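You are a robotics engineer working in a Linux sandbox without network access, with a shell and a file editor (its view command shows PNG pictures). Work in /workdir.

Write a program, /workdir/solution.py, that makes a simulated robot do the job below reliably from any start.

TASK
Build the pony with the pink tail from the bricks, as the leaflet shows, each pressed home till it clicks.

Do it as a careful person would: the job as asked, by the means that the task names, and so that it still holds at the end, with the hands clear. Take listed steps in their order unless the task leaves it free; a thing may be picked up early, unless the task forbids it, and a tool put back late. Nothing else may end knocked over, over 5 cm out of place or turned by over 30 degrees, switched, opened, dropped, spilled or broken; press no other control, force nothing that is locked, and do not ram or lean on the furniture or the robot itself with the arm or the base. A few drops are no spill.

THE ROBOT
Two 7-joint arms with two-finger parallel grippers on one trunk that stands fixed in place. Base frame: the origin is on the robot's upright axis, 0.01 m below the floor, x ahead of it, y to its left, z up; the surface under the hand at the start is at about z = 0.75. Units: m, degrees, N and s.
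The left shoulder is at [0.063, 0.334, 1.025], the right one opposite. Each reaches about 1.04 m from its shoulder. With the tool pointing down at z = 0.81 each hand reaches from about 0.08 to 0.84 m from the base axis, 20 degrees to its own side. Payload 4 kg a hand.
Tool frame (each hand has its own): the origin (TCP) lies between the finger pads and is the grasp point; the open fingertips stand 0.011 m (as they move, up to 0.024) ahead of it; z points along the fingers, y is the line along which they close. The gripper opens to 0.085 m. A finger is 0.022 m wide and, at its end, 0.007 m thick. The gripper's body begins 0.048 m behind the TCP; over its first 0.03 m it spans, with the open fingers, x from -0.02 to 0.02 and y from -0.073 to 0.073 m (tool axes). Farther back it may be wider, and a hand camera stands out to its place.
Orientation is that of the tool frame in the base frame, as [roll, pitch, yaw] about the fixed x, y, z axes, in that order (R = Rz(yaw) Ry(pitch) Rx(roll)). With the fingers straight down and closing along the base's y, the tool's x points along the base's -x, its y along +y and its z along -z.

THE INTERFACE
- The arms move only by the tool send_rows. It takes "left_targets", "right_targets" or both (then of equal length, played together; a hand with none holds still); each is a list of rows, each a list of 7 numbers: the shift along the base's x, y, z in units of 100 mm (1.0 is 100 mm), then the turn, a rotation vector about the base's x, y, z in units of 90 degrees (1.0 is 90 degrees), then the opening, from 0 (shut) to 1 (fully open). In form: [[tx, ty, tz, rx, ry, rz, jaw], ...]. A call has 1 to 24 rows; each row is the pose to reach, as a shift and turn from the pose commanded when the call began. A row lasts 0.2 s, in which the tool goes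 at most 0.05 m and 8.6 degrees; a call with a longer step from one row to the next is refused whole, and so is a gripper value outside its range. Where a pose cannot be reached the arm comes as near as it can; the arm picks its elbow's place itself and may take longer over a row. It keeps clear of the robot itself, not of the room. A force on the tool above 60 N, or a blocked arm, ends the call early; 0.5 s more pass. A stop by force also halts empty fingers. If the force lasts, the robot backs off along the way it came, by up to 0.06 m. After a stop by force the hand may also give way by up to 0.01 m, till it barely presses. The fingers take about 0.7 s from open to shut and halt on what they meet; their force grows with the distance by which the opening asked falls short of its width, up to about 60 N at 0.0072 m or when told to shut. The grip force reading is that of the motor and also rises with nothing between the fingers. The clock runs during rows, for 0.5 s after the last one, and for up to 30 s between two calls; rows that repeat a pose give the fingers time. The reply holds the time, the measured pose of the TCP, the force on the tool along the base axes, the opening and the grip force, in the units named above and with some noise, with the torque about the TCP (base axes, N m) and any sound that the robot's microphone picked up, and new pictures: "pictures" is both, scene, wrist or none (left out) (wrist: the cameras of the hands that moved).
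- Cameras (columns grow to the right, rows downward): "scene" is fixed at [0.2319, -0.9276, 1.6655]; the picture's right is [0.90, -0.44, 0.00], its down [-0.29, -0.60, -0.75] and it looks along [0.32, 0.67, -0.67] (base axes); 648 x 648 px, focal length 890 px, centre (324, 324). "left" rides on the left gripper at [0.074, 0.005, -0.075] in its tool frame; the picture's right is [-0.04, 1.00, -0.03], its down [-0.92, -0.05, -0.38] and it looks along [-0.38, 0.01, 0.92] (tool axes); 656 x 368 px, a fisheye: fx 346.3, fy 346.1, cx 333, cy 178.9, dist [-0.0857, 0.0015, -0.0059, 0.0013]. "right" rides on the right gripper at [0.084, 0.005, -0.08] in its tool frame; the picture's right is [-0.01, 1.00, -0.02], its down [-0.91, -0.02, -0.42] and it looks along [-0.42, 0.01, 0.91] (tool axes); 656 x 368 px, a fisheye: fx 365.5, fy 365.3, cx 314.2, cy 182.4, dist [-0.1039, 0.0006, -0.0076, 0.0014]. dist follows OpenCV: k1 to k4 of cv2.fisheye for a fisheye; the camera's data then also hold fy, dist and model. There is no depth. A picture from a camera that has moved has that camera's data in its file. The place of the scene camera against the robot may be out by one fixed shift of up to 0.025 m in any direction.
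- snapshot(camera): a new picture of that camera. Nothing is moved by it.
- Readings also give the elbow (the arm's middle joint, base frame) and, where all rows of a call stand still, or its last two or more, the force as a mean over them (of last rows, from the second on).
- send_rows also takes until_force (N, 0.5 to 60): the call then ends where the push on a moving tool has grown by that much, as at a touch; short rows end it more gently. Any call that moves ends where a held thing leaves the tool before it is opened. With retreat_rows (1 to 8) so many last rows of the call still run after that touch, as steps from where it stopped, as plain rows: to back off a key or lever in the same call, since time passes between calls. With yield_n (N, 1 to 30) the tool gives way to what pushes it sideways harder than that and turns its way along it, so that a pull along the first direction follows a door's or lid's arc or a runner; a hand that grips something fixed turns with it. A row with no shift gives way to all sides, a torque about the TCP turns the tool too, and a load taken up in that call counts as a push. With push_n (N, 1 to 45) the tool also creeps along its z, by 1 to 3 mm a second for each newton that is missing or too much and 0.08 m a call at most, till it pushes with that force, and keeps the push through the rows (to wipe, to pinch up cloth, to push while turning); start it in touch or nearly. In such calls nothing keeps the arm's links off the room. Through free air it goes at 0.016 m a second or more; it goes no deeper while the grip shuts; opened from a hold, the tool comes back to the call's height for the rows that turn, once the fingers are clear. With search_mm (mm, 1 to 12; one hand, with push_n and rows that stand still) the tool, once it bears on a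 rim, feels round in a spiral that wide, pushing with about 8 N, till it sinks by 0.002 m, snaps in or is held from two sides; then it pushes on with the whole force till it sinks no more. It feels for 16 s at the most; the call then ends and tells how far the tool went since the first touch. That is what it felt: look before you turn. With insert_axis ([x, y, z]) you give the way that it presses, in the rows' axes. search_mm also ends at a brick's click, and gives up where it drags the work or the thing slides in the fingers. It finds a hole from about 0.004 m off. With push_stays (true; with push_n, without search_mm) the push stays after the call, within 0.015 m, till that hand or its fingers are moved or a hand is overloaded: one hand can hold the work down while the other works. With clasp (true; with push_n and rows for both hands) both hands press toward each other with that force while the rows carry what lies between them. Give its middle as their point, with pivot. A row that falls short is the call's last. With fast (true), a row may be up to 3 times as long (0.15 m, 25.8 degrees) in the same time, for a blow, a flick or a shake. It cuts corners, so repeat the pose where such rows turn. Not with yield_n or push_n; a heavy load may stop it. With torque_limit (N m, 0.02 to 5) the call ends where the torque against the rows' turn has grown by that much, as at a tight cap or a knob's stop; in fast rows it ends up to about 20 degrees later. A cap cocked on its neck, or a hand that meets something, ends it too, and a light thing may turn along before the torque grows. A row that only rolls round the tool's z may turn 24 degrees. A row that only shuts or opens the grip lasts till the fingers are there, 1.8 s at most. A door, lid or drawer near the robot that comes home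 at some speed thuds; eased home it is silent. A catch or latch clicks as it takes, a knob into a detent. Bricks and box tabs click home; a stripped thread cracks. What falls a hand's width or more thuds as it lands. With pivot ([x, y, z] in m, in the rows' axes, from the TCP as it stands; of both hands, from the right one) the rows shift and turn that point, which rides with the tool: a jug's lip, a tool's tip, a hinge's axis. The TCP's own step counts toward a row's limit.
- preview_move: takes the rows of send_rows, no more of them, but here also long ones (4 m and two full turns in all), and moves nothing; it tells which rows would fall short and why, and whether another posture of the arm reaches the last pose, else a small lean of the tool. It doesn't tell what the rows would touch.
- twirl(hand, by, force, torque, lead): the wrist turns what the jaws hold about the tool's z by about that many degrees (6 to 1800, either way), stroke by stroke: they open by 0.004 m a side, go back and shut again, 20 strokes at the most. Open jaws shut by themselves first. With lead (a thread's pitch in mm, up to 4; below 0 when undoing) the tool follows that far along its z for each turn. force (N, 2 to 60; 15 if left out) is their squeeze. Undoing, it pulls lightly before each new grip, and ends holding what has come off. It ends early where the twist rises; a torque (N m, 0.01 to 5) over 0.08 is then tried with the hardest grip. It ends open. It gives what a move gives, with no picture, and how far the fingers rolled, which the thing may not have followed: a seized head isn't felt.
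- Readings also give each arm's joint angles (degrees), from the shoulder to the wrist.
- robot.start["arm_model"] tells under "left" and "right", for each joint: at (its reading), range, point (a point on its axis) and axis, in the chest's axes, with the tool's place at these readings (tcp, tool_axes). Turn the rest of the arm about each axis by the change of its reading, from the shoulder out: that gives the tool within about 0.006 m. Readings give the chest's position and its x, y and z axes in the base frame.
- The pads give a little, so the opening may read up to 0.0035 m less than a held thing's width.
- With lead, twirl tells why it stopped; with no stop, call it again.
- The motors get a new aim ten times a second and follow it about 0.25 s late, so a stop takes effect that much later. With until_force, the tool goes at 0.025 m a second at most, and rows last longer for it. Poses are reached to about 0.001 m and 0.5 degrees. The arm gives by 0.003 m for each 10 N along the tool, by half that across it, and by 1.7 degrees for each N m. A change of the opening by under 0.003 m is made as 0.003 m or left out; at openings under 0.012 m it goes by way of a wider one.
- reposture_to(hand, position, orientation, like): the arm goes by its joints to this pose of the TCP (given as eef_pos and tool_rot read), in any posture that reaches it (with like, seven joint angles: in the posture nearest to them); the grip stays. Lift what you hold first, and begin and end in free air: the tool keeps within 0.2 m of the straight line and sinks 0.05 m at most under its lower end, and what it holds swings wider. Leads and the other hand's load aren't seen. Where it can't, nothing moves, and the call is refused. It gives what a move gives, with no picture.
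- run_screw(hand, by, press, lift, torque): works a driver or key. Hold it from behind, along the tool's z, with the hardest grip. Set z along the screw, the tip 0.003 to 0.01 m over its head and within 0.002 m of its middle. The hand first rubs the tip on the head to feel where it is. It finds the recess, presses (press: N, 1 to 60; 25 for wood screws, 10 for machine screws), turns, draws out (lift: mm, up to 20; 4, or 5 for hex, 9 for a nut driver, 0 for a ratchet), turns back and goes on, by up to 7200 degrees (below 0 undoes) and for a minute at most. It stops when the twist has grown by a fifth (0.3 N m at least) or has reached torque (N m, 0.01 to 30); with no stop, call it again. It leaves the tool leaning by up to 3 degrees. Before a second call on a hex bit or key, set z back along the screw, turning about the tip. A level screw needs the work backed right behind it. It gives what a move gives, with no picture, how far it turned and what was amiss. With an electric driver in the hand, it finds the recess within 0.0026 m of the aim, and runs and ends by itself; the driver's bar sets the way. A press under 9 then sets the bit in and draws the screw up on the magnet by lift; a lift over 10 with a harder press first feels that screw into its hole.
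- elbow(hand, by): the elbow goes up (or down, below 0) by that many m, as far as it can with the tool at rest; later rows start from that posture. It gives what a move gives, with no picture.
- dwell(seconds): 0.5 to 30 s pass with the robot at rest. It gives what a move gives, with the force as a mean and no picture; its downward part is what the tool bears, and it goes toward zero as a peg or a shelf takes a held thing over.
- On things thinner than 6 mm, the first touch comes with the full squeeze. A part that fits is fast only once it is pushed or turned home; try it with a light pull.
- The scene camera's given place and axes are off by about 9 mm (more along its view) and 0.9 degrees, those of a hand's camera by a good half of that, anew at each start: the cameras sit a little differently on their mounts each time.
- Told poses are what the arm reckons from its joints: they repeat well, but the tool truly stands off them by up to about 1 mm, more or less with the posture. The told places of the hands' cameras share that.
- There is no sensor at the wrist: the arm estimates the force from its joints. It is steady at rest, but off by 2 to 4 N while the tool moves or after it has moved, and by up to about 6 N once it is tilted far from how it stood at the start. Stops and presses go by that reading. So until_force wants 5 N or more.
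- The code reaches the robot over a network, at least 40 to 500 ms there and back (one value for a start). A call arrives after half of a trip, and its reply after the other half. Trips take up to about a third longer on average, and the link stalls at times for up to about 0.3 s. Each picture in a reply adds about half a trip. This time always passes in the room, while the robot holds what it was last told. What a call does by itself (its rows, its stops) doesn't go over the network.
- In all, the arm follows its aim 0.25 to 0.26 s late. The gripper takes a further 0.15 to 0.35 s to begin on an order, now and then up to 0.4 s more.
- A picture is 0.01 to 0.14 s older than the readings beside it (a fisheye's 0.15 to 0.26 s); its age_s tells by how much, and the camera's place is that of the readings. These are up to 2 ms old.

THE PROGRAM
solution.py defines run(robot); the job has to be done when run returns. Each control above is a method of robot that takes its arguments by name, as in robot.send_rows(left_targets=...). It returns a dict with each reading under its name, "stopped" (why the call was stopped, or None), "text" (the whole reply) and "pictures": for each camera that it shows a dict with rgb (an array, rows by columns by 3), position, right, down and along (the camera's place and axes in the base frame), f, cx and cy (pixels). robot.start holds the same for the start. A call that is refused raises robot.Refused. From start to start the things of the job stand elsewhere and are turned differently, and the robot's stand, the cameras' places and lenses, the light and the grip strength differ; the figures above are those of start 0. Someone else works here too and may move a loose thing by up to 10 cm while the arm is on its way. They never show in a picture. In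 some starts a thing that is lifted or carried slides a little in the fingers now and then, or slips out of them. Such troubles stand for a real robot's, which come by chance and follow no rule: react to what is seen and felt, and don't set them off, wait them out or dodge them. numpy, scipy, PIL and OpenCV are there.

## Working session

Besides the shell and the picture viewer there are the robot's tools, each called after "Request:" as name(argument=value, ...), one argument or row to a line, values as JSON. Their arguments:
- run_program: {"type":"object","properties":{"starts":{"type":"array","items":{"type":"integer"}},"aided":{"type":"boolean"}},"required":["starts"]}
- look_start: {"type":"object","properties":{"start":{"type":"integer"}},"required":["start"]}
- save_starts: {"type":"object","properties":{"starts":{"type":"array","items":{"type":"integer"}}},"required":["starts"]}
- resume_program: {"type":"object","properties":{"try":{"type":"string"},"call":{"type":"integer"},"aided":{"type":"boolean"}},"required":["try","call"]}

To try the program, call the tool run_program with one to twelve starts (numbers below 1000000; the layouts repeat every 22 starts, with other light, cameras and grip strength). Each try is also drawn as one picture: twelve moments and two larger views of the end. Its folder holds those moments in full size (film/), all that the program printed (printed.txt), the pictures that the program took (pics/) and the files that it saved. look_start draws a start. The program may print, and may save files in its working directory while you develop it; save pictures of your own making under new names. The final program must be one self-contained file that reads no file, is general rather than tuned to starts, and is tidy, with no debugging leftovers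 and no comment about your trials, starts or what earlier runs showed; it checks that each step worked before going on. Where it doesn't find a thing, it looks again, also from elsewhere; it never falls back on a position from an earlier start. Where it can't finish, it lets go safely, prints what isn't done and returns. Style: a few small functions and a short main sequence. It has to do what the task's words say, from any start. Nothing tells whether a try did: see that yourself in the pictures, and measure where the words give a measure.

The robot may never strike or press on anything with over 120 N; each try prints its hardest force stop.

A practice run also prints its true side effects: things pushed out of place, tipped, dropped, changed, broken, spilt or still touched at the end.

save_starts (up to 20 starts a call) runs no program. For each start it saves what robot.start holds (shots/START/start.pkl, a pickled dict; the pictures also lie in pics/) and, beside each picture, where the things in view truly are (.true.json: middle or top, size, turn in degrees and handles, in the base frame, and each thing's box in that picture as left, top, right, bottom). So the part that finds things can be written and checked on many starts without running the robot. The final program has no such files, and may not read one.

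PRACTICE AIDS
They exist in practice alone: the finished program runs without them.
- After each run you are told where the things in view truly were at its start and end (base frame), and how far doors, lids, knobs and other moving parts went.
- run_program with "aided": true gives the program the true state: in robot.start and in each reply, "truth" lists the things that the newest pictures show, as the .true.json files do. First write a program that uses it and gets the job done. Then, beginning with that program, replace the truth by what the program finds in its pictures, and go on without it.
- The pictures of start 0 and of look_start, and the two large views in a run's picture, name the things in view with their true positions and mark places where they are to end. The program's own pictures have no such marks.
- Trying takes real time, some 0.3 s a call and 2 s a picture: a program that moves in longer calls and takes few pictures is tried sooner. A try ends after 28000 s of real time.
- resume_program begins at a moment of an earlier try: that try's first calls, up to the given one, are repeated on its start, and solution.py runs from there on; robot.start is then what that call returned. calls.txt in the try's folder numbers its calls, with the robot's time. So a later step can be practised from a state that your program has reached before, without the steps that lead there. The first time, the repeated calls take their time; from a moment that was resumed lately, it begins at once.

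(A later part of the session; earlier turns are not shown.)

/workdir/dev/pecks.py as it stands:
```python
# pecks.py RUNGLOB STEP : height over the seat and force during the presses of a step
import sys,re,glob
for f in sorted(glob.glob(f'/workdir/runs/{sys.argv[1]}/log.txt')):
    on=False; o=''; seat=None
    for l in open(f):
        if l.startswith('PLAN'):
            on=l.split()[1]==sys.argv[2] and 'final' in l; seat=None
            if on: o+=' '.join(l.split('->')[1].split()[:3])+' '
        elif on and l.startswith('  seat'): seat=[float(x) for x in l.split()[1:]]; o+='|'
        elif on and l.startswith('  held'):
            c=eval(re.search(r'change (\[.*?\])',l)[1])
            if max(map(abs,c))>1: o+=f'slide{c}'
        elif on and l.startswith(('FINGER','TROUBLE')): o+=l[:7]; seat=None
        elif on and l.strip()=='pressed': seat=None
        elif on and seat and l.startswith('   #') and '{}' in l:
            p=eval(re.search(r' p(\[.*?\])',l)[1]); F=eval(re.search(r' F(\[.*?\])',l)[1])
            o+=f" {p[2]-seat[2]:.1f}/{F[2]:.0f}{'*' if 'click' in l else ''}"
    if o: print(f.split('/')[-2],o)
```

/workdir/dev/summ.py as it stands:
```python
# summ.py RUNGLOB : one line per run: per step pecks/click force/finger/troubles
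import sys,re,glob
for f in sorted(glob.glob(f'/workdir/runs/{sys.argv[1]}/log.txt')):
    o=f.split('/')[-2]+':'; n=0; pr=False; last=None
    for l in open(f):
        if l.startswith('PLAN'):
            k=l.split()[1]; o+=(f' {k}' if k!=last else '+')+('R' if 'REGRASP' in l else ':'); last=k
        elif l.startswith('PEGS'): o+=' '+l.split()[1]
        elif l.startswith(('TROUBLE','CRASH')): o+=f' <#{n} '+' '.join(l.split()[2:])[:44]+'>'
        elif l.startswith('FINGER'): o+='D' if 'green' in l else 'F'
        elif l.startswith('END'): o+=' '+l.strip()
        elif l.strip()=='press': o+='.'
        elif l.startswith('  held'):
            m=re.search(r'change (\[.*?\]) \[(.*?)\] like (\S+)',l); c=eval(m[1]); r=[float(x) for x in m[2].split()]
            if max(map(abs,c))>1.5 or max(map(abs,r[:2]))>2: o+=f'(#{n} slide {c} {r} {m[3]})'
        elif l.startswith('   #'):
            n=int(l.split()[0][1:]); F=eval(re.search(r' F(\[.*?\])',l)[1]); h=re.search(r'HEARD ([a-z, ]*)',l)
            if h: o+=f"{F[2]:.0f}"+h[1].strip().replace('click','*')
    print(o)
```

Request:
run_program(
  starts=[40,41,44,45,46,48,52,54,57,59,60,61],
  aided=true,
)

```text
start 40: the program ran to its end; ended at 1222 s after 583 calls; force stops 0; side effects: none; picture: runs/025_start40/film.png
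truly, at the start (base frame, m): green base plate middle [0.689, -0.115, 0.743], turned -77.0 degrees; purple two-by-two brick middle [0.748, -0.368, 0.749], turned 81.0 degrees; purple two-by-two brick middle [0.538, -0.197, 0.749], turned 108.0 degrees; pink round brick middle [0.557, -0.407, 0.749], turned 98.0 degrees; white two-by-two brick middle [0.813, 0.067, 0.749], turned -84.0 degrees; white two-by-two brick middle [0.713, -0.244, 0.749], turned -89.0 degrees; pink round brick middle [0.938, 0.175, 0.749], turned 88.0 degrees; white two-by-six brick middle [0.662, 0.069, 0.749], turned 71.0 degrees; pink two-by-two sloped brick middle [0.543, -0.133, 0.749], turned -58.0 degrees; white two-by-two sloped brick middle [0.731, 0.091, 0.749], turned -86.0 degrees; teal two-by-two building plate middle [0.804, 0.187, 0.743], turned 97.0 degrees; white two-by-two brick middle [0.635, 0.155, 0.749], turned 88.0 degrees; yellow two-by-two building tile middle [0.652, 0.215, 0.741], turned -102.0 degrees; white two-by-two brick middle [0.619, -0.301, 0.749], turned 97.0 degrees; white two-by-three brick middle [0.75, 0.212, 0.749], turned -94.0 degrees; pink two-by-two sloped brick middle [0.552, 0.13, 0.749], turned -69.0 degrees
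truly, at the end (base frame, m): green base plate middle [0.664, -0.12, 0.743], turned -85.0 degrees; purple two-by-two brick middle [0.669, -0.168, 0.756], turned 95.0 degrees; purple two-by-two brick middle [0.663, -0.104, 0.756], turned 95.0 degrees; pink round brick middle [0.66, -0.072, 0.775], turned 95.0 degrees; white two-by-two brick middle [0.663, -0.104, 0.775], turned -174.0 degrees; white two-by-two brick middle [0.669, -0.168, 0.775], turned -85.0 degrees; pink round brick middle [0.66, -0.072, 0.756], turned 5.0 degrees; white two-by-six brick middle [0.666, -0.136, 0.794], turned 95.0 degrees; pink two-by-two sloped brick middle [0.66, -0.072, 0.794], turned 95.0 degrees; white two-by-two sloped brick middle [0.663, -0.104, 0.813], turned 95.0 degrees; teal two-by-two building plate middle [0.666, -0.136, 0.807], turned 6.0 degrees; white two-by-two brick middle [0.669, -0.168, 0.813], turned 5.0 degrees; yellow two-by-two building tile middle [0.666, -0.136, 0.811], turned -174.0 degrees; white two-by-two brick middle [0.669, -0.168, 0.832], turned 95.0 degrees; white two-by-three brick middle [0.669, -0.176, 0.852], turned -85.0 degrees; pink two-by-two sloped brick middle [0.669, -0.168, 0.871], turned 96.0 degrees
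Trying again: the fingers missed the pink round brick.
Trying again: the pink round brick slipped out of the fingers.
Trying again: the pink round brick lies differently.

start 41: the program ran to its end; ended at 1143 s after 572 calls; force stops 0; side effects: none; picture: runs/025_start41/film.png
truly, at the start (base frame, m): green base plate middle [0.755, -0.011, 0.753], turned -81.0 degrees; purple two-by-two brick middle [0.768, 0.175, 0.76], turned 108.0 degrees; purple two-by-two brick middle [0.627, 0.277, 0.76], turned 64.0 degrees; pink round brick middle [0.541, 0.265, 0.76], turned 58.0 degrees; white two-by-two brick middle [0.667, -0.228, 0.76], turned -84.0 degrees; white two-by-two brick middle [0.817, -0.147, 0.76], turned -125.0 degrees; pink round brick middle [0.787, -0.225, 0.76], turned 106.0 degrees; white two-by-six brick middle [0.585, 0.097, 0.76], turned 117.0 degrees; pink two-by-two sloped brick middle [0.687, 0.174, 0.76], turned -56.0 degrees; white two-by-two sloped brick middle [0.727, -0.232, 0.76], turned -90.0 degrees; teal two-by-two building plate middle [0.695, 0.275, 0.753], turned 94.0 degrees; white two-by-two brick middle [0.594, -0.3, 0.76], turned 110.0 degrees; yellow two-by-two building tile middle [0.687, 0.355, 0.751], turned -91.0 degrees; white two-by-two brick middle [0.828, 0.34, 0.76], turned 93.0 degrees; white two-by-three brick middle [0.594, -0.201, 0.76], turned 2.0 degrees; pink two-by-two sloped brick middle [0.597, -0.059, 0.76], turned -84.0 degrees
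truly, at the end (base frame, m): green base plate middle [0.71, -0.043, 0.753], turned -87.0 degrees; purple two-by-two brick middle [0.71, -0.027, 0.766], turned 3.0 degrees; purple two-by-two brick middle [0.713, -0.091, 0.766], turned 3.0 degrees; pink round brick middle [0.708, 0.005, 0.785], turned 3.0 degrees; white two-by-two brick middle [0.713, -0.091, 0.785], turned -87.0 degrees; white two-by-two brick middle [0.713, -0.091, 0.843], turned -177.0 degrees; pink round brick middle [0.708, 0.005, 0.766], turned 93.0 degrees; white two-by-six brick middle [0.711, -0.059, 0.805], turned 93.0 degrees; pink two-by-two sloped brick middle [0.714, -0.091, 0.881], turned 93.0 degrees; white two-by-two sloped brick middle [0.71, -0.027, 0.824], turned 93.0 degrees; teal two-by-two building plate middle [0.711, -0.059, 0.817], turned 93.0 degrees; white two-by-two brick middle [0.713, -0.091, 0.824], turned 93.0 degrees; yellow two-by-two building tile middle [0.711, -0.059, 0.822], turned -177.0 degrees; white two-by-two brick middle [0.71, -0.027, 0.785], turned 3.0 degrees; white two-by-three brick middle [0.714, -0.099, 0.862], turned -87.0 degrees; pink two-by-two sloped brick middle [0.708, 0.005, 0.805], turned 93.0 degrees

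start 44: the program ran to its end; ended at 722 s after 375 calls; force stops 0; side effects: pony is still touched; picture: runs/025_start44/film.png
truly, at the start (base frame, m): green base plate middle [0.673, -0.129, 0.755], turned -108.0 degrees; purple two-by-two brick middle [0.603, 0.186, 0.762], turned 122.0 degrees; purple two-by-two brick middle [0.729, 0.243, 0.762], turned 70.0 degrees; pink round brick middle [0.536, -0.188, 0.762], turned 96.0 degrees; white two-by-two brick middle [0.687, -0.253, 0.762], turned -85.0 degrees; white two-by-two brick middle [0.523, 0.147, 0.762], turned -86.0 degrees; pink round brick middle [0.71, 0.042, 0.762], turned 78.0 degrees; white two-by-six brick middle [0.661, 0.125, 0.762], turned 79.0 degrees; pink two-by-two sloped brick middle [0.607, -0.391, 0.762], turned -87.0 degrees; white two-by-two sloped brick middle [0.531, -0.288, 0.762], turned -75.0 degrees; teal two-by-two building plate middle [0.714, 0.099, 0.755], turned 55.0 degrees; white two-by-two brick middle [0.513, -0.387, 0.762], turned 64.0 degrees; yellow two-by-two building tile middle [0.658, 0.029, 0.753], turned -78.0 degrees; white two-by-two brick middle [0.835, 0.226, 0.762], turned 91.0 degrees; white two-by-three brick middle [0.534, 0.088, 0.762], turned 175.0 degrees; pink two-by-two sloped brick middle [0.669, 0.227, 0.762], turned -98.0 degrees
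truly, at the end (base frame, m): green base plate middle [0.683, -0.128, 0.755], turned -106.0 degrees; purple two-by-two brick middle [0.688, -0.113, 0.768], turned 164.0 degrees; purple two-by-two brick middle [0.67, -0.174, 0.768], turned 74.0 degrees; pink round brick middle [0.697, -0.082, 0.768], turned 164.0 degrees; white two-by-two brick middle [0.669, -0.171, 0.831], turned -107.0 degrees; white two-by-two brick middle [0.67, -0.174, 0.787], turned -106.0 degrees; pink round brick middle [0.697, -0.082, 0.787], turned 74.0 degrees; white two-by-six brick middle [0.679, -0.143, 0.806], turned 74.0 degrees; pink two-by-two sloped brick middle [0.697, -0.082, 0.806], turned 74.0 degrees; white two-by-two sloped brick middle [0.688, -0.113, 0.826], turned 74.0 degrees; teal two-by-two building plate middle [0.679, -0.143, 0.819], turned 74.0 degrees; white two-by-two brick middle [0.688, -0.113, 0.787], turned 164.0 degrees; yellow two-by-two building tile middle [0.622, -0.051, 0.951], turned -76.0 degrees; white two-by-two brick middle [0.669, -0.173, 0.85], turned 73.0 degrees; white two-by-three brick middle [0.534, 0.088, 0.762], turned 175.0 degrees; pink two-by-two sloped brick middle [0.669, 0.227, 0.762], turned -98.0 degrees
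The white 2x2 brick is down, but no click was heard.
Trying again: the right hand didn't get to its goal.
Trying again: the right hand didn't get to its goal.
Trying again: the right hand didn't get to its goal.
Trying again: the right hand didn't get to its goal.
Trying again: the right hand didn't get to its goal.
Trying again: the right hand didn't get to its goal.
Trying again: the right hand didn't get to its goal.
Trying again: the right hand didn't get to its goal.
Trying again: the right hand didn't get to its goal.
Trying again: the right hand didn't get to its goal.
Trying again: the right hand didn't get to its goal.
Trying again: the right hand didn't get to its goal.
Trying again: the right hand didn't get to its goal.
Trying again: the right hand didn't get to its goal.
Trying again: the right hand didn't get to its goal.
Trying again: the right hand didn't get to its goal.
Trying again: the right hand didn't get to its goal.
Trying again: the right hand didn't get to its goal.
The pony isn't finished: the yellow tile couldn't be pressed home. 8 pieces are not on.

start 45: the program ran to its end; ended at 1000 s after 457 calls; force stops 0; side effects: none; picture: runs/025_start45/film.png
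truly, at the start (base frame, m): green base plate middle [0.684, 0.017, 0.736], turned -95.0 degrees; purple two-by-two brick middle [0.505, 0.315, 0.743], turned 96.0 degrees; purple two-by-two brick middle [0.859, -0.251, 0.743], turned 115.0 degrees; pink round brick middle [0.538, -0.156, 0.743], turned 99.0 degrees; white two-by-two brick middle [0.656, -0.129, 0.743], turned -39.0 degrees; white two-by-two brick middle [0.811, -0.084, 0.743], turned -89.0 degrees; pink round brick middle [0.562, -0.083, 0.743], turned 127.0 degrees; white two-by-six brick middle [0.629, 0.175, 0.743], turned 80.0 degrees; pink two-by-two sloped brick middle [0.543, 0.189, 0.743], turned -81.0 degrees; white two-by-two sloped brick middle [0.768, 0.226, 0.743], turned -82.0 degrees; teal two-by-two building plate middle [0.649, 0.284, 0.736], turned 109.0 degrees; white two-by-two brick middle [0.697, 0.163, 0.743], turned 81.0 degrees; yellow two-by-two building tile middle [0.753, 0.14, 0.734], turned -85.0 degrees; white two-by-two brick middle [0.586, -0.199, 0.743], turned 58.0 degrees; white two-by-three brick middle [0.789, -0.293, 0.743], turned -84.0 degrees; pink two-by-two sloped brick middle [0.82, -0.148, 0.743], turned -107.0 degrees
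truly, at the end (base frame, m): green base plate middle [0.677, 0.016, 0.736], turned -94.0 degrees; purple two-by-two brick middle [0.674, -0.032, 0.749], turned 86.0 degrees; purple two-by-two brick middle [0.678, 0.032, 0.749], turned 176.0 degrees; pink round brick middle [0.681, 0.064, 0.768], turned 176.0 degrees; white two-by-two brick middle [0.678, 0.032, 0.768], turned -4.0 degrees; white two-by-two brick middle [0.674, -0.032, 0.807], turned -4.0 degrees; pink round brick middle [0.681, 0.064, 0.749], turned 176.0 degrees; white two-by-six brick middle [0.676, 0.0, 0.787], turned 86.0 degrees; pink two-by-two sloped brick middle [0.681, 0.064, 0.787], turned 86.0 degrees; white two-by-two sloped brick middle [0.678, 0.032, 0.807], turned 86.0 degrees; teal two-by-two building plate middle [0.676, 0.0, 0.8], turned 86.0 degrees; white two-by-two brick middle [0.674, -0.032, 0.826], turned 86.0 degrees; yellow two-by-two building tile middle [0.676, 0.0, 0.805], turned -94.0 degrees; white two-by-two brick middle [0.674, -0.032, 0.768], turned 86.0 degrees; white two-by-three brick middle [0.673, -0.04, 0.845], turned -94.0 degrees; pink two-by-two sloped brick middle [0.674, -0.032, 0.864], turned 86.0 degrees

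start 46: the program ran to its end; ended at 873 s after 424 calls; force stops 0; side effects: pony is still touched; picture: runs/025_start46/film.png
truly, at the start (base frame, m): green base plate middle [0.663, -0.081, 0.751], turned -89.0 degrees; purple two-by-two brick middle [0.595, -0.367, 0.757], turned 86.0 degrees; purple two-by-two brick middle [0.684, 0.196, 0.757], turned 94.0 degrees; pink round brick middle [0.749, -0.342, 0.757], turned 82.0 degrees; white two-by-two brick middle [0.529, 0.124, 0.757], turned -79.0 degrees; white two-by-two brick middle [0.542, -0.129, 0.757], turned -101.0 degrees; pink round brick middle [0.665, -0.26, 0.757], turned 84.0 degrees; white two-by-six brick middle [0.575, 0.012, 0.757], turned 65.0 degrees; pink two-by-two sloped brick middle [0.632, 0.131, 0.757], turned -91.0 degrees; white two-by-two sloped brick middle [0.7, -0.219, 0.757], turned -77.0 degrees; teal two-by-two building plate middle [0.784, 0.162, 0.751], turned 101.0 degrees; white two-by-two brick middle [0.712, 0.081, 0.757], turned 38.0 degrees; yellow two-by-two building tile middle [0.688, 0.259, 0.749], turned -78.0 degrees; white two-by-two brick middle [0.622, -0.417, 0.757], turned 88.0 degrees; white two-by-three brick middle [0.577, -0.288, 0.757], turned -101.0 degrees; pink two-by-two sloped brick middle [0.764, 0.112, 0.757], turned -86.0 degrees
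truly, at the end (base frame, m): green base plate middle [0.613, -0.07, 0.763], turned 1.0 degrees; purple two-by-two brick middle [0.661, -0.072, 0.775], turned -89.0 degrees; purple two-by-two brick middle [0.597, -0.074, 0.775], turned 91.0 degrees; pink round brick middle [0.565, -0.075, 0.775], turned -179.0 degrees; white two-by-two brick middle [0.597, -0.079, 0.794], turned 91.0 degrees; white two-by-two brick middle [0.661, -0.077, 0.794], turned 1.0 degrees; pink round brick middle [0.565, -0.08, 0.794], turned -179.0 degrees; white two-by-six brick middle [0.571, 0.017, 0.757], turned 64.0 degrees; pink two-by-two sloped brick middle [0.7, -0.081, 0.966], turned -180.0 degrees; white two-by-two sloped brick middle [0.7, -0.219, 0.757], turned -77.0 degrees; teal two-by-two building plate middle [0.784, 0.162, 0.751], turned 101.0 degrees; white two-by-two brick middle [0.712, 0.081, 0.757], turned 38.0 degrees; yellow two-by-two building tile middle [0.688, 0.259, 0.749], turned -78.0 degrees; white two-by-two brick middle [0.622, -0.417, 0.757], turned 88.0 degrees; white two-by-three brick middle [0.577, -0.288, 0.757], turned -101.0 degrees; pink two-by-two sloped brick middle [0.764, 0.112, 0.757], turned -86.0 degrees
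Trying again: the base plate is no longer where it was.
Trying again: the base plate wasn't found.
Trying again: the base plate wasn't found.
Trying again: the base plate wasn't found.
Trying again: the base plate wasn't found.
Trying again: the base plate wasn't found.
Trying again: the base plate wasn't found.
Trying again: the base plate wasn't found.
Trying again: the base plate wasn't found.
Trying again: the base plate wasn't found.
Trying again: the base plate wasn't found.
Trying again: the base plate wasn't found.
Trying again: the base plate wasn't found.
Trying again: the base plate wasn't found.
Trying again: the base plate wasn't found.
Trying again: the base plate wasn't found.
Trying again: the base plate wasn't found.
Trying again: the base plate wasn't found.
The pony isn't finished: the pink slope couldn't be pressed home. 14 pieces are not on.

start 48: the program ran to its end; ended at 858 s after 428 calls; force stops 0; side effects: none; picture: runs/025_start48/film.png
truly, at the start (base frame, m): green base plate middle [0.719, 0.037, 0.743], turned -85.0 degrees; purple two-by-two brick middle [0.549, 0.284, 0.75], turned 97.0 degrees; purple two-by-two brick middle [0.845, -0.238, 0.75], turned 71.0 degrees; pink round brick middle [0.786, 0.25, 0.75], turned 92.0 degrees; white two-by-two brick middle [0.742, -0.285, 0.75], turned -87.0 degrees; white two-by-two brick middle [0.677, -0.104, 0.75], turned -71.0 degrees; pink round brick middle [0.559, -0.23, 0.75], turned 76.0 degrees; white two-by-six brick middle [0.556, 0.062, 0.75], turned 72.0 degrees; pink two-by-two sloped brick middle [0.714, -0.191, 0.75], turned -82.0 degrees; white two-by-two sloped brick middle [0.633, 0.251, 0.75], turned -62.0 degrees; teal two-by-two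 building plate middle [0.631, 0.098, 0.743], turned 109.0 degrees; white two-by-two brick middle [0.784, 0.334, 0.75], turned 124.0 degrees; yellow two-by-two building tile middle [0.674, 0.289, 0.741], turned -86.0 degrees; white two-by-two brick middle [0.629, -0.32, 0.75], turned 104.0 degrees; white two-by-three brick middle [0.827, 0.123, 0.75], turned -79.0 degrees; pink two-by-two sloped brick middle [0.615, -0.06, 0.75], turned -60.0 degrees
truly, at the end (base frame, m): green base plate middle [0.713, 0.043, 0.743], turned -86.0 degrees; purple two-by-two brick middle [0.712, 0.059, 0.756], turned 4.0 degrees; purple two-by-two brick middle [0.717, -0.005, 0.756], turned 94.0 degrees; pink round brick middle [0.71, 0.091, 0.775], turned 4.0 degrees; white two-by-two brick middle [0.717, -0.005, 0.775], turned -86.0 degrees; white two-by-two brick middle [0.717, -0.005, 0.814], turned -86.0 degrees; pink round brick middle [0.71, 0.091, 0.756], turned 94.0 degrees; white two-by-six brick middle [0.715, 0.027, 0.795], turned 94.0 degrees; pink two-by-two sloped brick middle [0.717, -0.005, 0.872], turned 94.0 degrees; white two-by-two sloped brick middle [0.712, 0.059, 0.814], turned 94.0 degrees; teal two-by-two building plate middle [0.715, 0.027, 0.807], turned 5.0 degrees; white two-by-two brick middle [0.712, 0.059, 0.775], turned 4.0 degrees; yellow two-by-two building tile middle [0.715, 0.027, 0.812], turned -175.0 degrees; white two-by-two brick middle [0.717, -0.005, 0.833], turned -175.0 degrees; white two-by-three brick middle [0.718, -0.013, 0.852], turned -86.0 degrees; pink two-by-two sloped brick middle [0.71, 0.091, 0.795], turned 94.0 degrees

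start 52: the program ran to its end; ended at 1084 s after 563 calls; force stops 0; side effects: none; picture: runs/025_start52/film.png
truly, at the start (base frame, m): green base plate middle [0.639, -0.031, 0.748], turned -88.0 degrees; purple two-by-two brick middle [0.735, -0.159, 0.755], turned 82.0 degrees; purple two-by-two brick middle [0.774, 0.211, 0.755], turned 81.0 degrees; pink round brick middle [0.764, -0.221, 0.755], turned 90.0 degrees; white two-by-two brick middle [0.694, 0.107, 0.755], turned -80.0 degrees; white two-by-two brick middle [0.763, 0.316, 0.755], turned -90.0 degrees; pink round brick middle [0.829, -0.185, 0.755], turned 83.0 degrees; white two-by-six brick middle [0.604, 0.206, 0.755], turned 96.0 degrees; pink two-by-two sloped brick middle [0.849, -0.275, 0.755], turned -88.0 degrees; white two-by-two sloped brick middle [0.696, -0.353, 0.755], turned -57.0 degrees; teal two-by-two building plate middle [0.792, 0.135, 0.748], turned 75.0 degrees; white two-by-two brick middle [0.819, 0.043, 0.755], turned 82.0 degrees; yellow two-by-two building tile middle [0.514, 0.189, 0.746], turned -85.0 degrees; white two-by-two brick middle [0.604, -0.231, 0.755], turned 99.0 degrees; white two-by-three brick middle [0.541, -0.22, 0.755], turned -81.0 degrees; pink two-by-two sloped brick middle [0.691, 0.299, 0.755], turned -96.0 degrees
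truly, at the end (base frame, m): green base plate middle [0.639, -0.042, 0.748], turned -89.0 degrees; purple two-by-two brick middle [0.64, -0.09, 0.761], turned 91.0 degrees; purple two-by-two brick middle [0.639, -0.026, 0.761], turned 1.0 degrees; pink round brick middle [0.638, 0.006, 0.78], turned -179.0 degrees; white two-by-two brick middle [0.64, -0.09, 0.819], turned -89.0 degrees; white two-by-two brick middle [0.639, -0.026, 0.78], turned -179.0 degrees; pink round brick middle [0.638, 0.006, 0.761], turned 91.0 degrees; white two-by-six brick middle [0.64, -0.058, 0.799], turned 91.0 degrees; pink two-by-two sloped brick middle [0.64, -0.09, 0.876], turned 91.0 degrees; white two-by-two sloped brick middle [0.639, -0.026, 0.819], turned 91.0 degrees; teal two-by-two building plate middle [0.639, -0.058, 0.812], turned 1.0 degrees; white two-by-two brick middle [0.64, -0.09, 0.838], turned 91.0 degrees; yellow two-by-two building tile middle [0.639, -0.058, 0.817], turned -179.0 degrees; white two-by-two brick middle [0.64, -0.09, 0.78], turned 91.0 degrees; white two-by-three brick middle [0.64, -0.098, 0.857], turned -89.0 degrees; pink two-by-two sloped brick middle [0.638, 0.006, 0.799], turned 91.0 degrees
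Trying again: the red 1x1 round brick doesn't go onto its studs.

start 54: the program ran to its end; ended at 1264 s after 607 calls; force stops 0; side effects: pony on the floor; picture: runs/025_start54/film.png
truly, at the start (base frame, m): green base plate middle [0.687, 0.034, 0.753], turned -55.0 degrees; purple two-by-two brick middle [0.707, -0.248, 0.76], turned 113.0 degrees; purple two-by-two brick middle [0.603, 0.219, 0.76], turned 93.0 degrees; pink round brick middle [0.887, 0.333, 0.76], turned 100.0 degrees; white two-by-two brick middle [0.67, 0.395, 0.76], turned -107.0 degrees; white two-by-two brick middle [0.553, 0.348, 0.76], turned -111.0 degrees; pink round brick middle [0.602, -0.234, 0.76], turned 96.0 degrees; white two-by-six brick middle [0.755, 0.215, 0.76], turned 83.0 degrees; pink two-by-two sloped brick middle [0.77, -0.167, 0.76], turned -75.0 degrees; white two-by-two sloped brick middle [0.667, 0.17, 0.76], turned -39.0 degrees; teal two-by-two building plate middle [0.687, 0.241, 0.753], turned 137.0 degrees; white two-by-two brick middle [0.577, -0.031, 0.76], turned 111.0 degrees; yellow two-by-two building tile middle [0.745, 0.377, 0.751], turned -108.0 degrees; white two-by-two brick middle [0.63, 0.284, 0.76], turned 74.0 degrees; white two-by-three brick middle [0.67, -0.183, 0.76], turned 172.0 degrees; pink two-by-two sloped brick middle [0.588, -0.176, 0.76], turned -114.0 degrees
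truly, at the end (base frame, m): green base plate middle [0.627, -0.007, 0.753], turned -78.0 degrees; purple two-by-two brick middle [0.638, -0.054, 0.766], turned -168.0 degrees; purple two-by-two brick middle [0.624, 0.008, 0.766], turned 12.0 degrees; pink round brick middle [0.617, 0.04, 0.766], turned 12.0 degrees; white two-by-two brick middle [0.624, 0.008, 0.785], turned -168.0 degrees; white two-by-two brick middle [0.638, -0.054, 0.785], turned -168.0 degrees; pink round brick middle [0.617, 0.04, 0.786], turned 102.0 degrees; white two-by-six brick middle [0.631, -0.023, 0.805], turned 102.0 degrees; pink two-by-two sloped brick middle [0.638, -0.054, 0.882], turned 102.0 degrees; white two-by-two sloped brick middle [0.624, 0.008, 0.824], turned 102.0 degrees; teal two-by-two building plate middle [0.631, -0.023, 0.817], turned 102.0 degrees; white two-by-two brick middle [0.638, -0.054, 0.843], turned 102.0 degrees; yellow two-by-two building tile middle [0.631, -0.023, 0.822], turned -168.0 degrees; white two-by-two brick middle [0.638, -0.054, 0.824], turned 12.0 degrees; white two-by-three brick middle [0.64, -0.062, 0.862], turned 102.0 degrees; pink two-by-two sloped brick middle [0.617, 0.04, 0.805], turned 102.0 degrees
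Trying again: the yellow 1x1 round brick slipped out of the fingers.
The pony isn't finished: the yellow 1x1 round brick wasn't found. 2 pieces are not on.

start 57: the program ran to its end; ended at 1216 s after 609 calls; force stops 0; side effects: none; picture: runs/025_start57/film.png
truly, at the start (base frame, m): green base plate middle [0.718, 0.051, 0.741], turned -107.0 degrees; purple two-by-two brick middle [0.738, -0.242, 0.748], turned 68.0 degrees; purple two-by-two brick middle [0.54, -0.082, 0.748], turned 140.0 degrees; pink round brick middle [0.548, -0.219, 0.748], turned 101.0 degrees; white two-by-two brick middle [0.572, 0.21, 0.748], turned -91.0 degrees; white two-by-two brick middle [0.523, 0.244, 0.748], turned -81.0 degrees; pink round brick middle [0.65, -0.188, 0.748], turned 90.0 degrees; white two-by-six brick middle [0.641, 0.192, 0.748], turned 106.0 degrees; pink two-by-two sloped brick middle [0.77, 0.21, 0.748], turned -63.0 degrees; white two-by-two sloped brick middle [0.798, 0.343, 0.748], turned -105.0 degrees; teal two-by-two building plate middle [0.705, 0.221, 0.741], turned 96.0 degrees; white two-by-two brick middle [0.617, -0.041, 0.748], turned 123.0 degrees; yellow two-by-two building tile middle [0.596, 0.336, 0.739], turned -86.0 degrees; white two-by-two brick middle [0.72, 0.329, 0.748], turned 96.0 degrees; white two-by-three brick middle [0.601, 0.094, 0.748], turned -66.0 degrees; pink two-by-two sloped brick middle [0.638, -0.278, 0.748], turned -45.0 degrees
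truly, at the end (base frame, m): green base plate middle [0.715, 0.05, 0.741], turned -106.0 degrees; purple two-by-two brick middle [0.702, 0.004, 0.754], turned 74.0 degrees; white two-by-two brick middle [0.702, 0.004, 0.773], turned -106.0 degrees; white two-by-two brick middle [0.702, 0.004, 0.812], turned -16.0 degrees; white two-by-six brick middle [0.711, 0.035, 0.793], turned 74.0 degrees; pink two-by-two sloped brick middle [0.702, 0.004, 0.869], turned 74.0 degrees; white two-by-two sloped brick middle [0.72, 0.066, 0.812], turned 74.0 degrees; yellow two-by-two building tile middle [0.711, 0.035, 0.81], turned 164.0 degrees; white two-by-two brick middle [0.702, 0.004, 0.831], turned 74.0 degrees; white two-by-three brick middle [0.7, -0.004, 0.85], turned -106.0 degrees; pink two-by-two sloped brick middle [0.729, 0.096, 0.793], turned 74.0 degrees; red round brick middle [0.734, -0.03, 0.754], turned 19.0 degrees; yellow round brick middle [0.675, 0.054, 0.754], turned -132.0 degrees; blue round brick middle [0.697, 0.13, 0.754], turned 39.0 degrees; pink cabinet drawer middle [0.719, -0.52, 0.756], turned -99.0 degrees; yellow cabinet drawer middle [0.715, -0.625, 0.756], turned -110.0 degrees
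Trying again: the fingers missed the pink round brick.
Trying again: the blue 1x1 round brick slipped out of the fingers.
Trying again: the fingers missed the blue 1x1 round brick.

start 59: the program ran to its end; ended at 1242 s after 620 calls; force stops 0; side effects: none; picture: runs/025_start59/film.png
truly, at the start (base frame, m): green base plate middle [0.687, -0.152, 0.744], turned -134.0 degrees; purple two-by-two brick middle [0.607, -0.282, 0.751], turned 98.0 degrees; purple two-by-two brick middle [0.609, 0.223, 0.751], turned 71.0 degrees; pink round brick middle [0.774, -0.337, 0.751], turned 103.0 degrees; white two-by-two brick middle [0.68, -0.362, 0.751], turned -69.0 degrees; white two-by-two brick middle [0.506, -0.343, 0.751], turned -117.0 degrees; pink round brick middle [0.679, -0.019, 0.751], turned 46.0 degrees; white two-by-six brick middle [0.531, 0.067, 0.751], turned 86.0 degrees; pink two-by-two sloped brick middle [0.656, 0.096, 0.751], turned -72.0 degrees; white two-by-two sloped brick middle [0.766, 0.058, 0.751], turned -101.0 degrees; teal two-by-two building plate middle [0.681, 0.223, 0.744], turned 72.0 degrees; white two-by-two brick middle [0.649, 0.153, 0.751], turned 89.0 degrees; yellow two-by-two building tile middle [0.718, 0.149, 0.742], turned -93.0 degrees; white two-by-two brick middle [0.525, -0.402, 0.751], turned 98.0 degrees; white two-by-three brick middle [0.725, -0.284, 0.751], turned 160.0 degrees; pink two-by-two sloped brick middle [0.599, -0.353, 0.751], turned -117.0 degrees
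truly, at the end (base frame, m): green base plate middle [0.679, -0.103, 0.744], turned -119.0 degrees; purple two-by-two brick middle [0.656, -0.145, 0.757], turned 151.0 degrees; purple two-by-two brick middle [0.687, -0.089, 0.757], turned 61.0 degrees; pink round brick middle [0.702, -0.061, 0.776], turned 151.0 degrees; white two-by-two brick middle [0.687, -0.089, 0.776], turned -29.0 degrees; white two-by-two brick middle [0.656, -0.145, 0.776], turned -29.0 degrees; pink round brick middle [0.702, -0.061, 0.757], turned 61.0 degrees; white two-by-six brick middle [0.672, -0.117, 0.795], turned 61.0 degrees; pink two-by-two sloped brick middle [0.702, -0.061, 0.795], turned 61.0 degrees; white two-by-two sloped brick middle [0.687, -0.089, 0.815], turned 61.0 degrees; teal two-by-two building plate middle [0.672, -0.117, 0.808], turned 61.0 degrees; white two-by-two brick middle [0.656, -0.145, 0.834], turned 151.0 degrees; yellow two-by-two building tile middle [0.672, -0.117, 0.813], turned -119.0 degrees; white two-by-two brick middle [0.656, -0.145, 0.815], turned 151.0 degrees; white two-by-three brick middle [0.652, -0.153, 0.853], turned -119.0 degrees; pink two-by-two sloped brick middle [0.656, -0.146, 0.872], turned 61.0 degrees
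Trying again: the white 2x6 brick slipped out of the fingers.
Trying again: the pink slope slipped out of the fingers.

start 60: the program ran to its end; ended at 1012 s after 513 calls; force stops 0; side effects: none; picture: runs/025_start60/film.png
truly, at the start (base frame, m): green base plate middle [0.738, -0.086, 0.736], turned -99.0 degrees; purple two-by-two brick middle [0.65, -0.227, 0.742], turned 100.0 degrees; purple two-by-two brick middle [0.567, -0.372, 0.742], turned 110.0 degrees; pink round brick middle [0.814, -0.342, 0.742], turned 109.0 degrees; white two-by-two brick middle [0.609, 0.21, 0.742], turned -117.0 degrees; white two-by-two brick middle [0.608, -0.304, 0.742], turned -84.0 degrees; pink round brick middle [0.539, -0.231, 0.742], turned 65.0 degrees; white two-by-six brick middle [0.594, -0.013, 0.742], turned 76.0 degrees; pink two-by-two sloped brick middle [0.833, 0.179, 0.742], turned -79.0 degrees; white two-by-two sloped brick middle [0.738, -0.317, 0.742], turned -93.0 degrees; teal two-by-two building plate middle [0.721, 0.154, 0.736], turned 61.0 degrees; white two-by-two brick middle [0.744, 0.222, 0.742], turned 75.0 degrees; yellow two-by-two building tile middle [0.696, 0.24, 0.734], turned -118.0 degrees; white two-by-two brick middle [0.637, -0.157, 0.742], turned 80.0 degrees; white two-by-three brick middle [0.73, -0.214, 0.742], turned -108.0 degrees; pink two-by-two sloped brick middle [0.777, 0.098, 0.742], turned -80.0 degrees
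truly, at the end (base frame, m): green base plate middle [0.681, -0.083, 0.736], turned -108.0 degrees; purple two-by-two brick middle [0.686, -0.068, 0.748], turned 162.0 degrees; purple two-by-two brick middle [0.666, -0.129, 0.748], turned 162.0 degrees; pink round brick middle [0.696, -0.037, 0.768], turned 162.0 degrees; white two-by-two brick middle [0.666, -0.129, 0.806], turned -108.0 degrees; white two-by-two brick middle [0.686, -0.068, 0.768], turned -18.0 degrees; pink round brick middle [0.696, -0.037, 0.748], turned 72.0 degrees; white two-by-six brick middle [0.676, -0.098, 0.787], turned 72.0 degrees; pink two-by-two sloped brick middle [0.666, -0.129, 0.864], turned 72.0 degrees; white two-by-two sloped brick middle [0.686, -0.068, 0.806], turned 72.0 degrees; teal two-by-two building plate middle [0.676, -0.098, 0.8], turned 72.0 degrees; white two-by-two brick middle [0.666, -0.129, 0.825], turned 72.0 degrees; yellow two-by-two building tile middle [0.676, -0.098, 0.804], turned 162.0 degrees; white two-by-two brick middle [0.666, -0.129, 0.768], turned 72.0 degrees; white two-by-three brick middle [0.664, -0.136, 0.844], turned -108.0 degrees; pink two-by-two sloped brick middle [0.696, -0.037, 0.787], turned 72.0 degrees
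Trying again: the fingers missed the purple 2x2 brick.

start 61: the program ran to its end; ended at 1221 s after 544 calls; force stops 0; side effects: none; picture: runs/025_start61/film.png
truly, at the start (base frame, m): green base plate middle [0.726, -0.054, 0.744], turned -102.0 degrees; purple two-by-two brick middle [0.9, 0.167, 0.75], turned 104.0 degrees; purple two-by-two brick middle [0.655, -0.158, 0.75], turned 96.0 degrees; pink round brick middle [0.708, -0.172, 0.75], turned 85.0 degrees; white two-by-two brick middle [0.763, -0.337, 0.75], turned -124.0 degrees; white two-by-two brick middle [0.677, -0.325, 0.75], turned -70.0 degrees; pink round brick middle [0.671, -0.239, 0.75], turned 135.0 degrees; white two-by-six brick middle [0.64, 0.169, 0.75], turned 73.0 degrees; pink two-by-two sloped brick middle [0.72, -0.247, 0.75], turned -101.0 degrees; white two-by-two sloped brick middle [0.542, 0.123, 0.75], turned -94.0 degrees; teal two-by-two building plate middle [0.696, 0.287, 0.744], turned 83.0 degrees; white two-by-two brick middle [0.542, 0.01, 0.75], turned 111.0 degrees; yellow two-by-two building tile middle [0.726, 0.211, 0.742], turned -108.0 degrees; white two-by-two brick middle [0.582, -0.225, 0.75], turned 138.0 degrees; white two-by-three brick middle [0.529, -0.181, 0.75], turned -91.0 degrees; pink two-by-two sloped brick middle [0.844, 0.305, 0.75], turned -65.0 degrees
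truly, at the end (base frame, m): green base plate middle [0.689, -0.053, 0.744], turned -108.0 degrees; purple two-by-two brick middle [0.674, -0.099, 0.757], turned 162.0 degrees; purple two-by-two brick middle [0.694, -0.038, 0.757], turned 162.0 degrees; pink round brick middle [0.704, -0.008, 0.757], turned 72.0 degrees; white two-by-two brick middle [0.674, -0.099, 0.814], turned -18.0 degrees; white two-by-two brick middle [0.674, -0.099, 0.776], turned -108.0 degrees; pink round brick middle [0.704, -0.008, 0.776], turned 162.0 degrees; white two-by-six brick middle [0.684, -0.069, 0.795], turned 72.0 degrees; pink two-by-two sloped brick middle [0.704, -0.008, 0.795], turned 72.0 degrees; white two-by-two sloped brick middle [0.694, -0.038, 0.814], turned 72.0 degrees; teal two-by-two building plate middle [0.684, -0.069, 0.808], turned 72.0 degrees; white two-by-two brick middle [0.694, -0.038, 0.776], turned 162.0 degrees; yellow two-by-two building tile middle [0.684, -0.069, 0.812], turned 162.0 degrees; white two-by-two brick middle [0.674, -0.099, 0.833], turned 162.0 degrees; white two-by-three brick middle [0.672, -0.107, 0.853], turned -108.0 degrees; pink two-by-two sloped brick middle [0.674, -0.099, 0.872], turned 72.0 degrees
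Trying again: the pink round brick is no longer where it was.
```

```bash
cd /workdir; python dev/summ.py '025_*' | cut -c1-900
```

```text
025_start40: rbyry 0: <#68 fingers missed the pink round brick>+: <#90 pink round brick slipped out of the fingers>+:.8* 1:.10* 2:.8* 3R+R <#210 pink round brick lies differently>+R+:.9* 4:.12* 5:.10* 6:.-2* 7:.22* 8R+:.14* 9:.12* 10:.14* 11:.7* 12:.14* 13:.10* 14:(#486 slide [-1.2, -0.7, 1.6] [0.0, -0.3, -0.1] 0.64).10* 15:.2* 16:.3* 17:D+:.2* 18:.0* 19:.6* END 1316 s 140 pics
025_start41: yyrbr 0:.10* 1:.14* 2:.11* 3:.14* 4:.17* 5:.12* 6R+:.15* 7:.30* 8R+:.21* 9:D+R+R+:.14* 10:.16* 11:.10* 12:.14* 13:.14* 14R+:....16* 15:.7* 16:....0pop0*, pop.-3*, pop1*, pop.-1*, pop-0*, pop.15*0* 17:.4* 18:.7* 19:.8* END 1277 s 103 pics
025_start44: yrryb 0:.9* 1:.7* 2:.10* 3:.7* 4:.10* 5:.7* 6:..13* 7:.20* 8:.14* 9:.15* 10:.F.F. 11:....24* 12: <#339 right hand didn't get to its goal> <#341 right hand didn't get to its goal> <#343 right hand didn't get to its goal> <#345 right hand didn't get to its goal> <#347 right hand didn't get to its goal> <#349 right hand didn't get to its goal> <#351 right hand didn't get to its goal> <#353 right hand didn't get to its goal> <#355 right hand didn't get to its goal> <#357 right hand didn't get to its goal> <#359 right hand didn't get to its goal> <#361 right hand didn't get to its goal> <#363 right hand didn't get to its goal> <#365 right hand didn't get to its goal> <#367 right hand didn't get to its goal> <#369 right hand didn't get to its goal> <#371 right hand didn't get to its goal> <#373 right hand didn't get to its goal> <#373 yellow tile couldn't be pressed home> <#375 ri
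025_start45: yrryb 0:.10* 1:.9* 2:.8* 3:.10* 4:.15* 5:.7* 6:.10* 7:.20* 8R+:.10* 9:.9* 10:.12* 11:.8* 12:.10* 13:.10* 14R+:...14* 15:.7* 16:..5* 17:.7* 18:.6* 19:.6* END 1049 s 92 pics
025_start46: bryyr 0:.18* 1:.12* 2:.17* 3:.14* 4:.12* 5:.14* 6:. <#190 base plate is no longer where it was> <#203 base plate wasn't found> <#216 base plate wasn't found> <#229 base plate wasn't found> <#242 base plate wasn't found> <#255 base plate wasn't found> <#268 base plate wasn't found> <#281 base plate wasn't found> <#294 base plate wasn't found>-2thud, thud <#307 base plate wasn't found> <#320 base plate wasn't found> <#333 base plate wasn't found> <#346 base plate wasn't found> <#359 base plate wasn't found> <#372 base plate wasn't found> <#385 base plate wasn't found> <#398 base plate wasn't found> <#411 base plate wasn't found> <#411 pink slope couldn't be pressed home> <#424 base plate wasn't found> END 1091 s 157 pics
025_start48: yrbry 0:.12* 1:.14* 2:.9* 3:.9* 4:.11* 5:.7* 6:.8* 7:.30* 8:.12* 9:.14* 10:.14* 11:.19* 12:.13* 13:.14* 14:.16* 15:.7* 16:.11* 17:..6* 18:.3* 19:.8* END 1052 s 88 pics
025_start52: byyrr 0:.15* 1:.10* 2:.17* 3:.12* 4:.8* 5:.15* 6:.9* 7:(#199 slide [-0.5, -0.1, 1.8] [-0.0, -0.1, 0.1] 0.74).28* 8:.14* 9:.10* 10:.9* 11:.8* 12:(#294 slide [-4.4, -0.3, -0.5] [-0.0, 0.1, 0.1] 0.47).(#301 slide [4.5, 0.4, 0.6] [-0.0, -0.3, -0.0] 0.65).11* 13:.12* 14R+:.16* 15:.9* 16:.12* 17:.7* 18:.13* 19:.................. <#526 red 1x1 round brick doesn't go onto its stud>+:.2* END 1212 s 115 pics
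025_start54: rybyr 0:.7* 1:.7* 2:.10* 3:.10* 4:.11* 5:.6* 6R+:.8* 7:.16* 8R+:.9* 9:.12* 10:.13* 11:.8* 12:.7* 13:.9* 14R+:.11* 15:...6* 16:1thud <#391 yellow 1x1 round brick slipped out of the fi>+:...5* 17RD+RD+:D+:.8* 18R1thud1thud <#604 yellow 1x1 round brick wasn't found> END 1385 s 154 pics
025_start57: yrryb 0: <#70 fingers missed the pink round brick>+:.14* 1:.14* 2:.15* 3:.12* 4:.17* 5:.13* 6:.17* 7:.35* 8R+:.16* 9:.18* 10:.12* 11:.16* 12:.14* 13:.23* 14R+:.17* 15:....8* 16:.8* 17:.6* 18:.6* 19: <#483 blue 1x1 round brick slipped out of the fing>+R <#528 fingers missed the blue 1x1 round brick>+R+:.6* END 1262 s 141 pics
025_start59: yrbry 0:.13* 1:.12* 2:.12* 3:.13* 4:.8* 5:.9* 6R+:.13* 7: <#206 white 2x6 brick slipped out of the fingers>+:.26* 8R+:.11* 9:.13* 10:.11* 11:.9* 12:D+:D+:D+R+:.14* 13:.9* 14:-1thud <#395 pink slope slipped out of the fingers>+R+R+:.11* 15:...8* 16:...........8* 17:.7* 18:.8* 19:.6* END 1383 s 132 pics
025_start60: rybry 0:.12* 1: <#90 fingers missed the purple 2x2 brick>+:.18* 2:.14* 3:.14* 4:.18* 5:.17* 6R+:.17* 7:.33* 8:.18* 9:.17* 10:.15* 11:.13* 12:D+:D+R+:.16* 13:.16* 14R+:.20* 15:...5* 16:.10* 17:.5* 18:..6* 19:.5* END 1147 s 103 pics
025_start61: ryybr 0:.10* 1:.10* 2R+:.10* 3: <#182 pink round brick is no longer where it was>+:.7* 4:.14* 5:.11* 6:.8* 7:.13* 8R+:.9* 9R+:.9* 10:.10* 11:.9* 12RD+:.10* 13:.9* 14R+:.-3* 15:...6* 16:...10* 17:.6* 18:.5* 19:.5* END 1255 s 127 pics
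```

```bash
cd /workdir && for s in 9 10 11 12; do echo step $s; python dev/pecks.py '025_*' $s | cut -c1-260; done
```

```text
step 9
025_start40 left az-76 tilt18 || 3.2/4 3.0/8 2.7/12 0.1/12* 0.1/2
025_start41 left az-80 tilt34 FINGER right az95 tilt34 || 4.0/5 3.8/7 3.5/10 3.3/15 0.5/14* 0.5/-0
025_start44 right az73 tilt26 || 3.5/5 3.1/10 0.8/11 0.1/15* 0.1/3
025_start45 left az-94 tilt18 || 2.6/5 2.2/8 -0.8/9* -0.8/1
025_start48 left az-84 tilt18 || 2.7/5 2.4/9 2.2/12 -0.5/14* -0.5/3
025_start52 left az-88 tilt18 || 2.6/2 2.3/5 2.0/7 -1.0/10* -1.0/-0
025_start54 left az-55 tilt18 || 2.4/3 2.1/7 0.2/8 -0.7/12* -0.7/1
025_start57 right az74 tilt42 || 2.5/5 2.3/9 2.3/12 2.0/18 -0.6/18* -0.5/4
025_start59 right az47 tilt34 || 4.1/4 3.6/8 3.5/12 0.6/13* 0.6/1
025_start60 right az82 tilt34 || 2.7/3 2.4/8 2.0/13 1.8/16 -0.8/17* -0.8/2
025_start61 right az78 tilt26 || 2.6/5 2.2/8 -0.6/9* -0.6/1
step 10
025_start40 left az-76 tilt34 || 3.8/6 3.5/8 2.9/13 0.3/14* 0.3/3
025_start41 left az-85 tilt42 || 2.9/4 2.7/8 2.4/12 2.3/15 -0.5/16* -0.5/1
025_start44 right az73 tilt18 || 5.9/8 5.9/13 5.4/18 4.1/20 3.9/26 -6.6/18 -6.6/3FINGER FINGER 
025_start45 right az85 tilt26 || 3.1/6 2.6/9 0.0/12* 0.0/3
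025_start48 left az-84 tilt26 || 3.0/5 0.2/7 0.2/10 -1.9/12 -2.4/14* -2.5/2
025_start52 left az-88 tilt26 || 2.6/-0 2.2/3 1.6/8 -0.8/9* -0.8/-2
025_start54 left az-55 tilt26 || 2.7/2 2.4/6 0.1/8 -0.6/13* -0.6/1
025_start57 right az74 tilt26 || 3.3/4 2.9/8 2.8/12 0.2/12* 0.1/1
025_start59 right az47 tilt18 || 3.8/4 2.7/7 2.6/11 -0.2/11* -0.2/-1
025_start60 right az82 tilt26 || 2.8/4 2.5/9 2.5/14 -0.6/15* -0.6/3
025_start61 right az78 tilt18 || 3.1/4 2.6/8 -0.1/10* -0.1/1
step 11
025_start40 right az14 tilt18 || 2.7/2 2.2/6 -0.6/7* -0.6/0
025_start41 right az5 tilt34 || 3.3/3 3.1/6 2.8/9 -0.1/10* -0.1/-0
025_start44 left az-17 tilt26 || 8.8/10 8.8/13 8.9/1| 9.1/10 9.1/13 9.1/17 9.1/3| 9.3/9 9.3/12 9.3/16 9.4/2| 7.4/6 6.3/9 6.2/12 6.0/16 5.8/20 5.3/22 4.4/25 -4.2/24* -4.6/1
025_start45 left az-4 tilt18 || 2.5/2 2.1/6 -0.8/8* -0.8/1
025_start48 right az6 tilt26 slide[0.3, -0.5, 1.2]|| 3.2/2 2.8/7 2.4/12 2.3/14 -0.3/19* -0.3/-0
025_start52 left az2 tilt34 || 3.0/1 2.6/5 -0.1/6 -0.6/8* -0.4/-2
025_start54 right az35 tilt18 || 2.8/4 2.3/8 -0.2/8* -0.2/2
025_start57 left az-16 tilt18 || 3.1/5 2.9/9 2.7/12 2.3/15 -0.6/16* -0.6/2
025_start59 right az47 tilt26 || 3.4/4 3.2/6 0.5/9* 0.5/2
025_start60 left az-8 tilt34 || 3.6/3 3.3/5 3.2/9 3.0/12 0.1/13* 0.0/0
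025_start61 right az-12 tilt18 || 2.6/5 0.0/6 -0.4/9* -0.4/3
step 12
025_start40 left az-76 tilt34 slide[1.3, 0.6, 0.5]|| 3.4/4 2.9/9 0.0/11 0.0/14* 0.0/4
025_start41 left az-85 tilt34 |slide[1.2, -0.2, 1.2]| 3.0/4 2.7/8 2.5/10 2.1/13 -0.7/14* -0.7/0
025_start44 right az74 tilt-10 TROUBLETROUBLETROUBLETROUBLETROUBLETROUBLETROUBLETROUBLETROUBLETROUBLETROUBLETROUBLETROUBLETROUBLETROUBLETROUBLETROUBLETROUBLETROUBLETROUBLE
025_start45 left az-94 tilt34 || 2.9/3 2.4/8 -0.2/10* -0.2/1
025_start48 left az-85 tilt34 || 2.6/4 2.3/9 1.7/12 -0.8/13* -0.8/2
025_start52 left az-88 tilt10 |slide[-4.4, -0.3, -0.5]| 3.0/1 3.0/5 3.0/9 3.0/14 3.0/-2slide[4.5, 0.4, 0.6]| 2.2/0 1.9/5 1.7/10 -1.0/11* -1.1/-1
025_start54 left az-55 tilt34 || 2.9/1 2.4/7 -0.5/7* -0.5/1
025_start57 left az-106 tilt34 || 2.7/5 2.4/9 2.2/12 -0.7/14* -0.7/3
025_start59 right az47 tilt34 FINGER right az56 tilt34 FINGER right az63 tilt34 FINGER right az61 tilt-10 || 2.9/3 2.5/7 0.6/10 -0.5/14* -0.5/2
025_start60 right az82 tilt34 FINGER right az73 tilt34 FINGER right az71 tilt-10 || 2.8/3 2.6/8 2.4/13 2.1/17 -0.4/16* -0.4/2
025_start61 left az-108 tilt34 || 3.2/5 2.4/8 -0.1/10* -0.1/2
```

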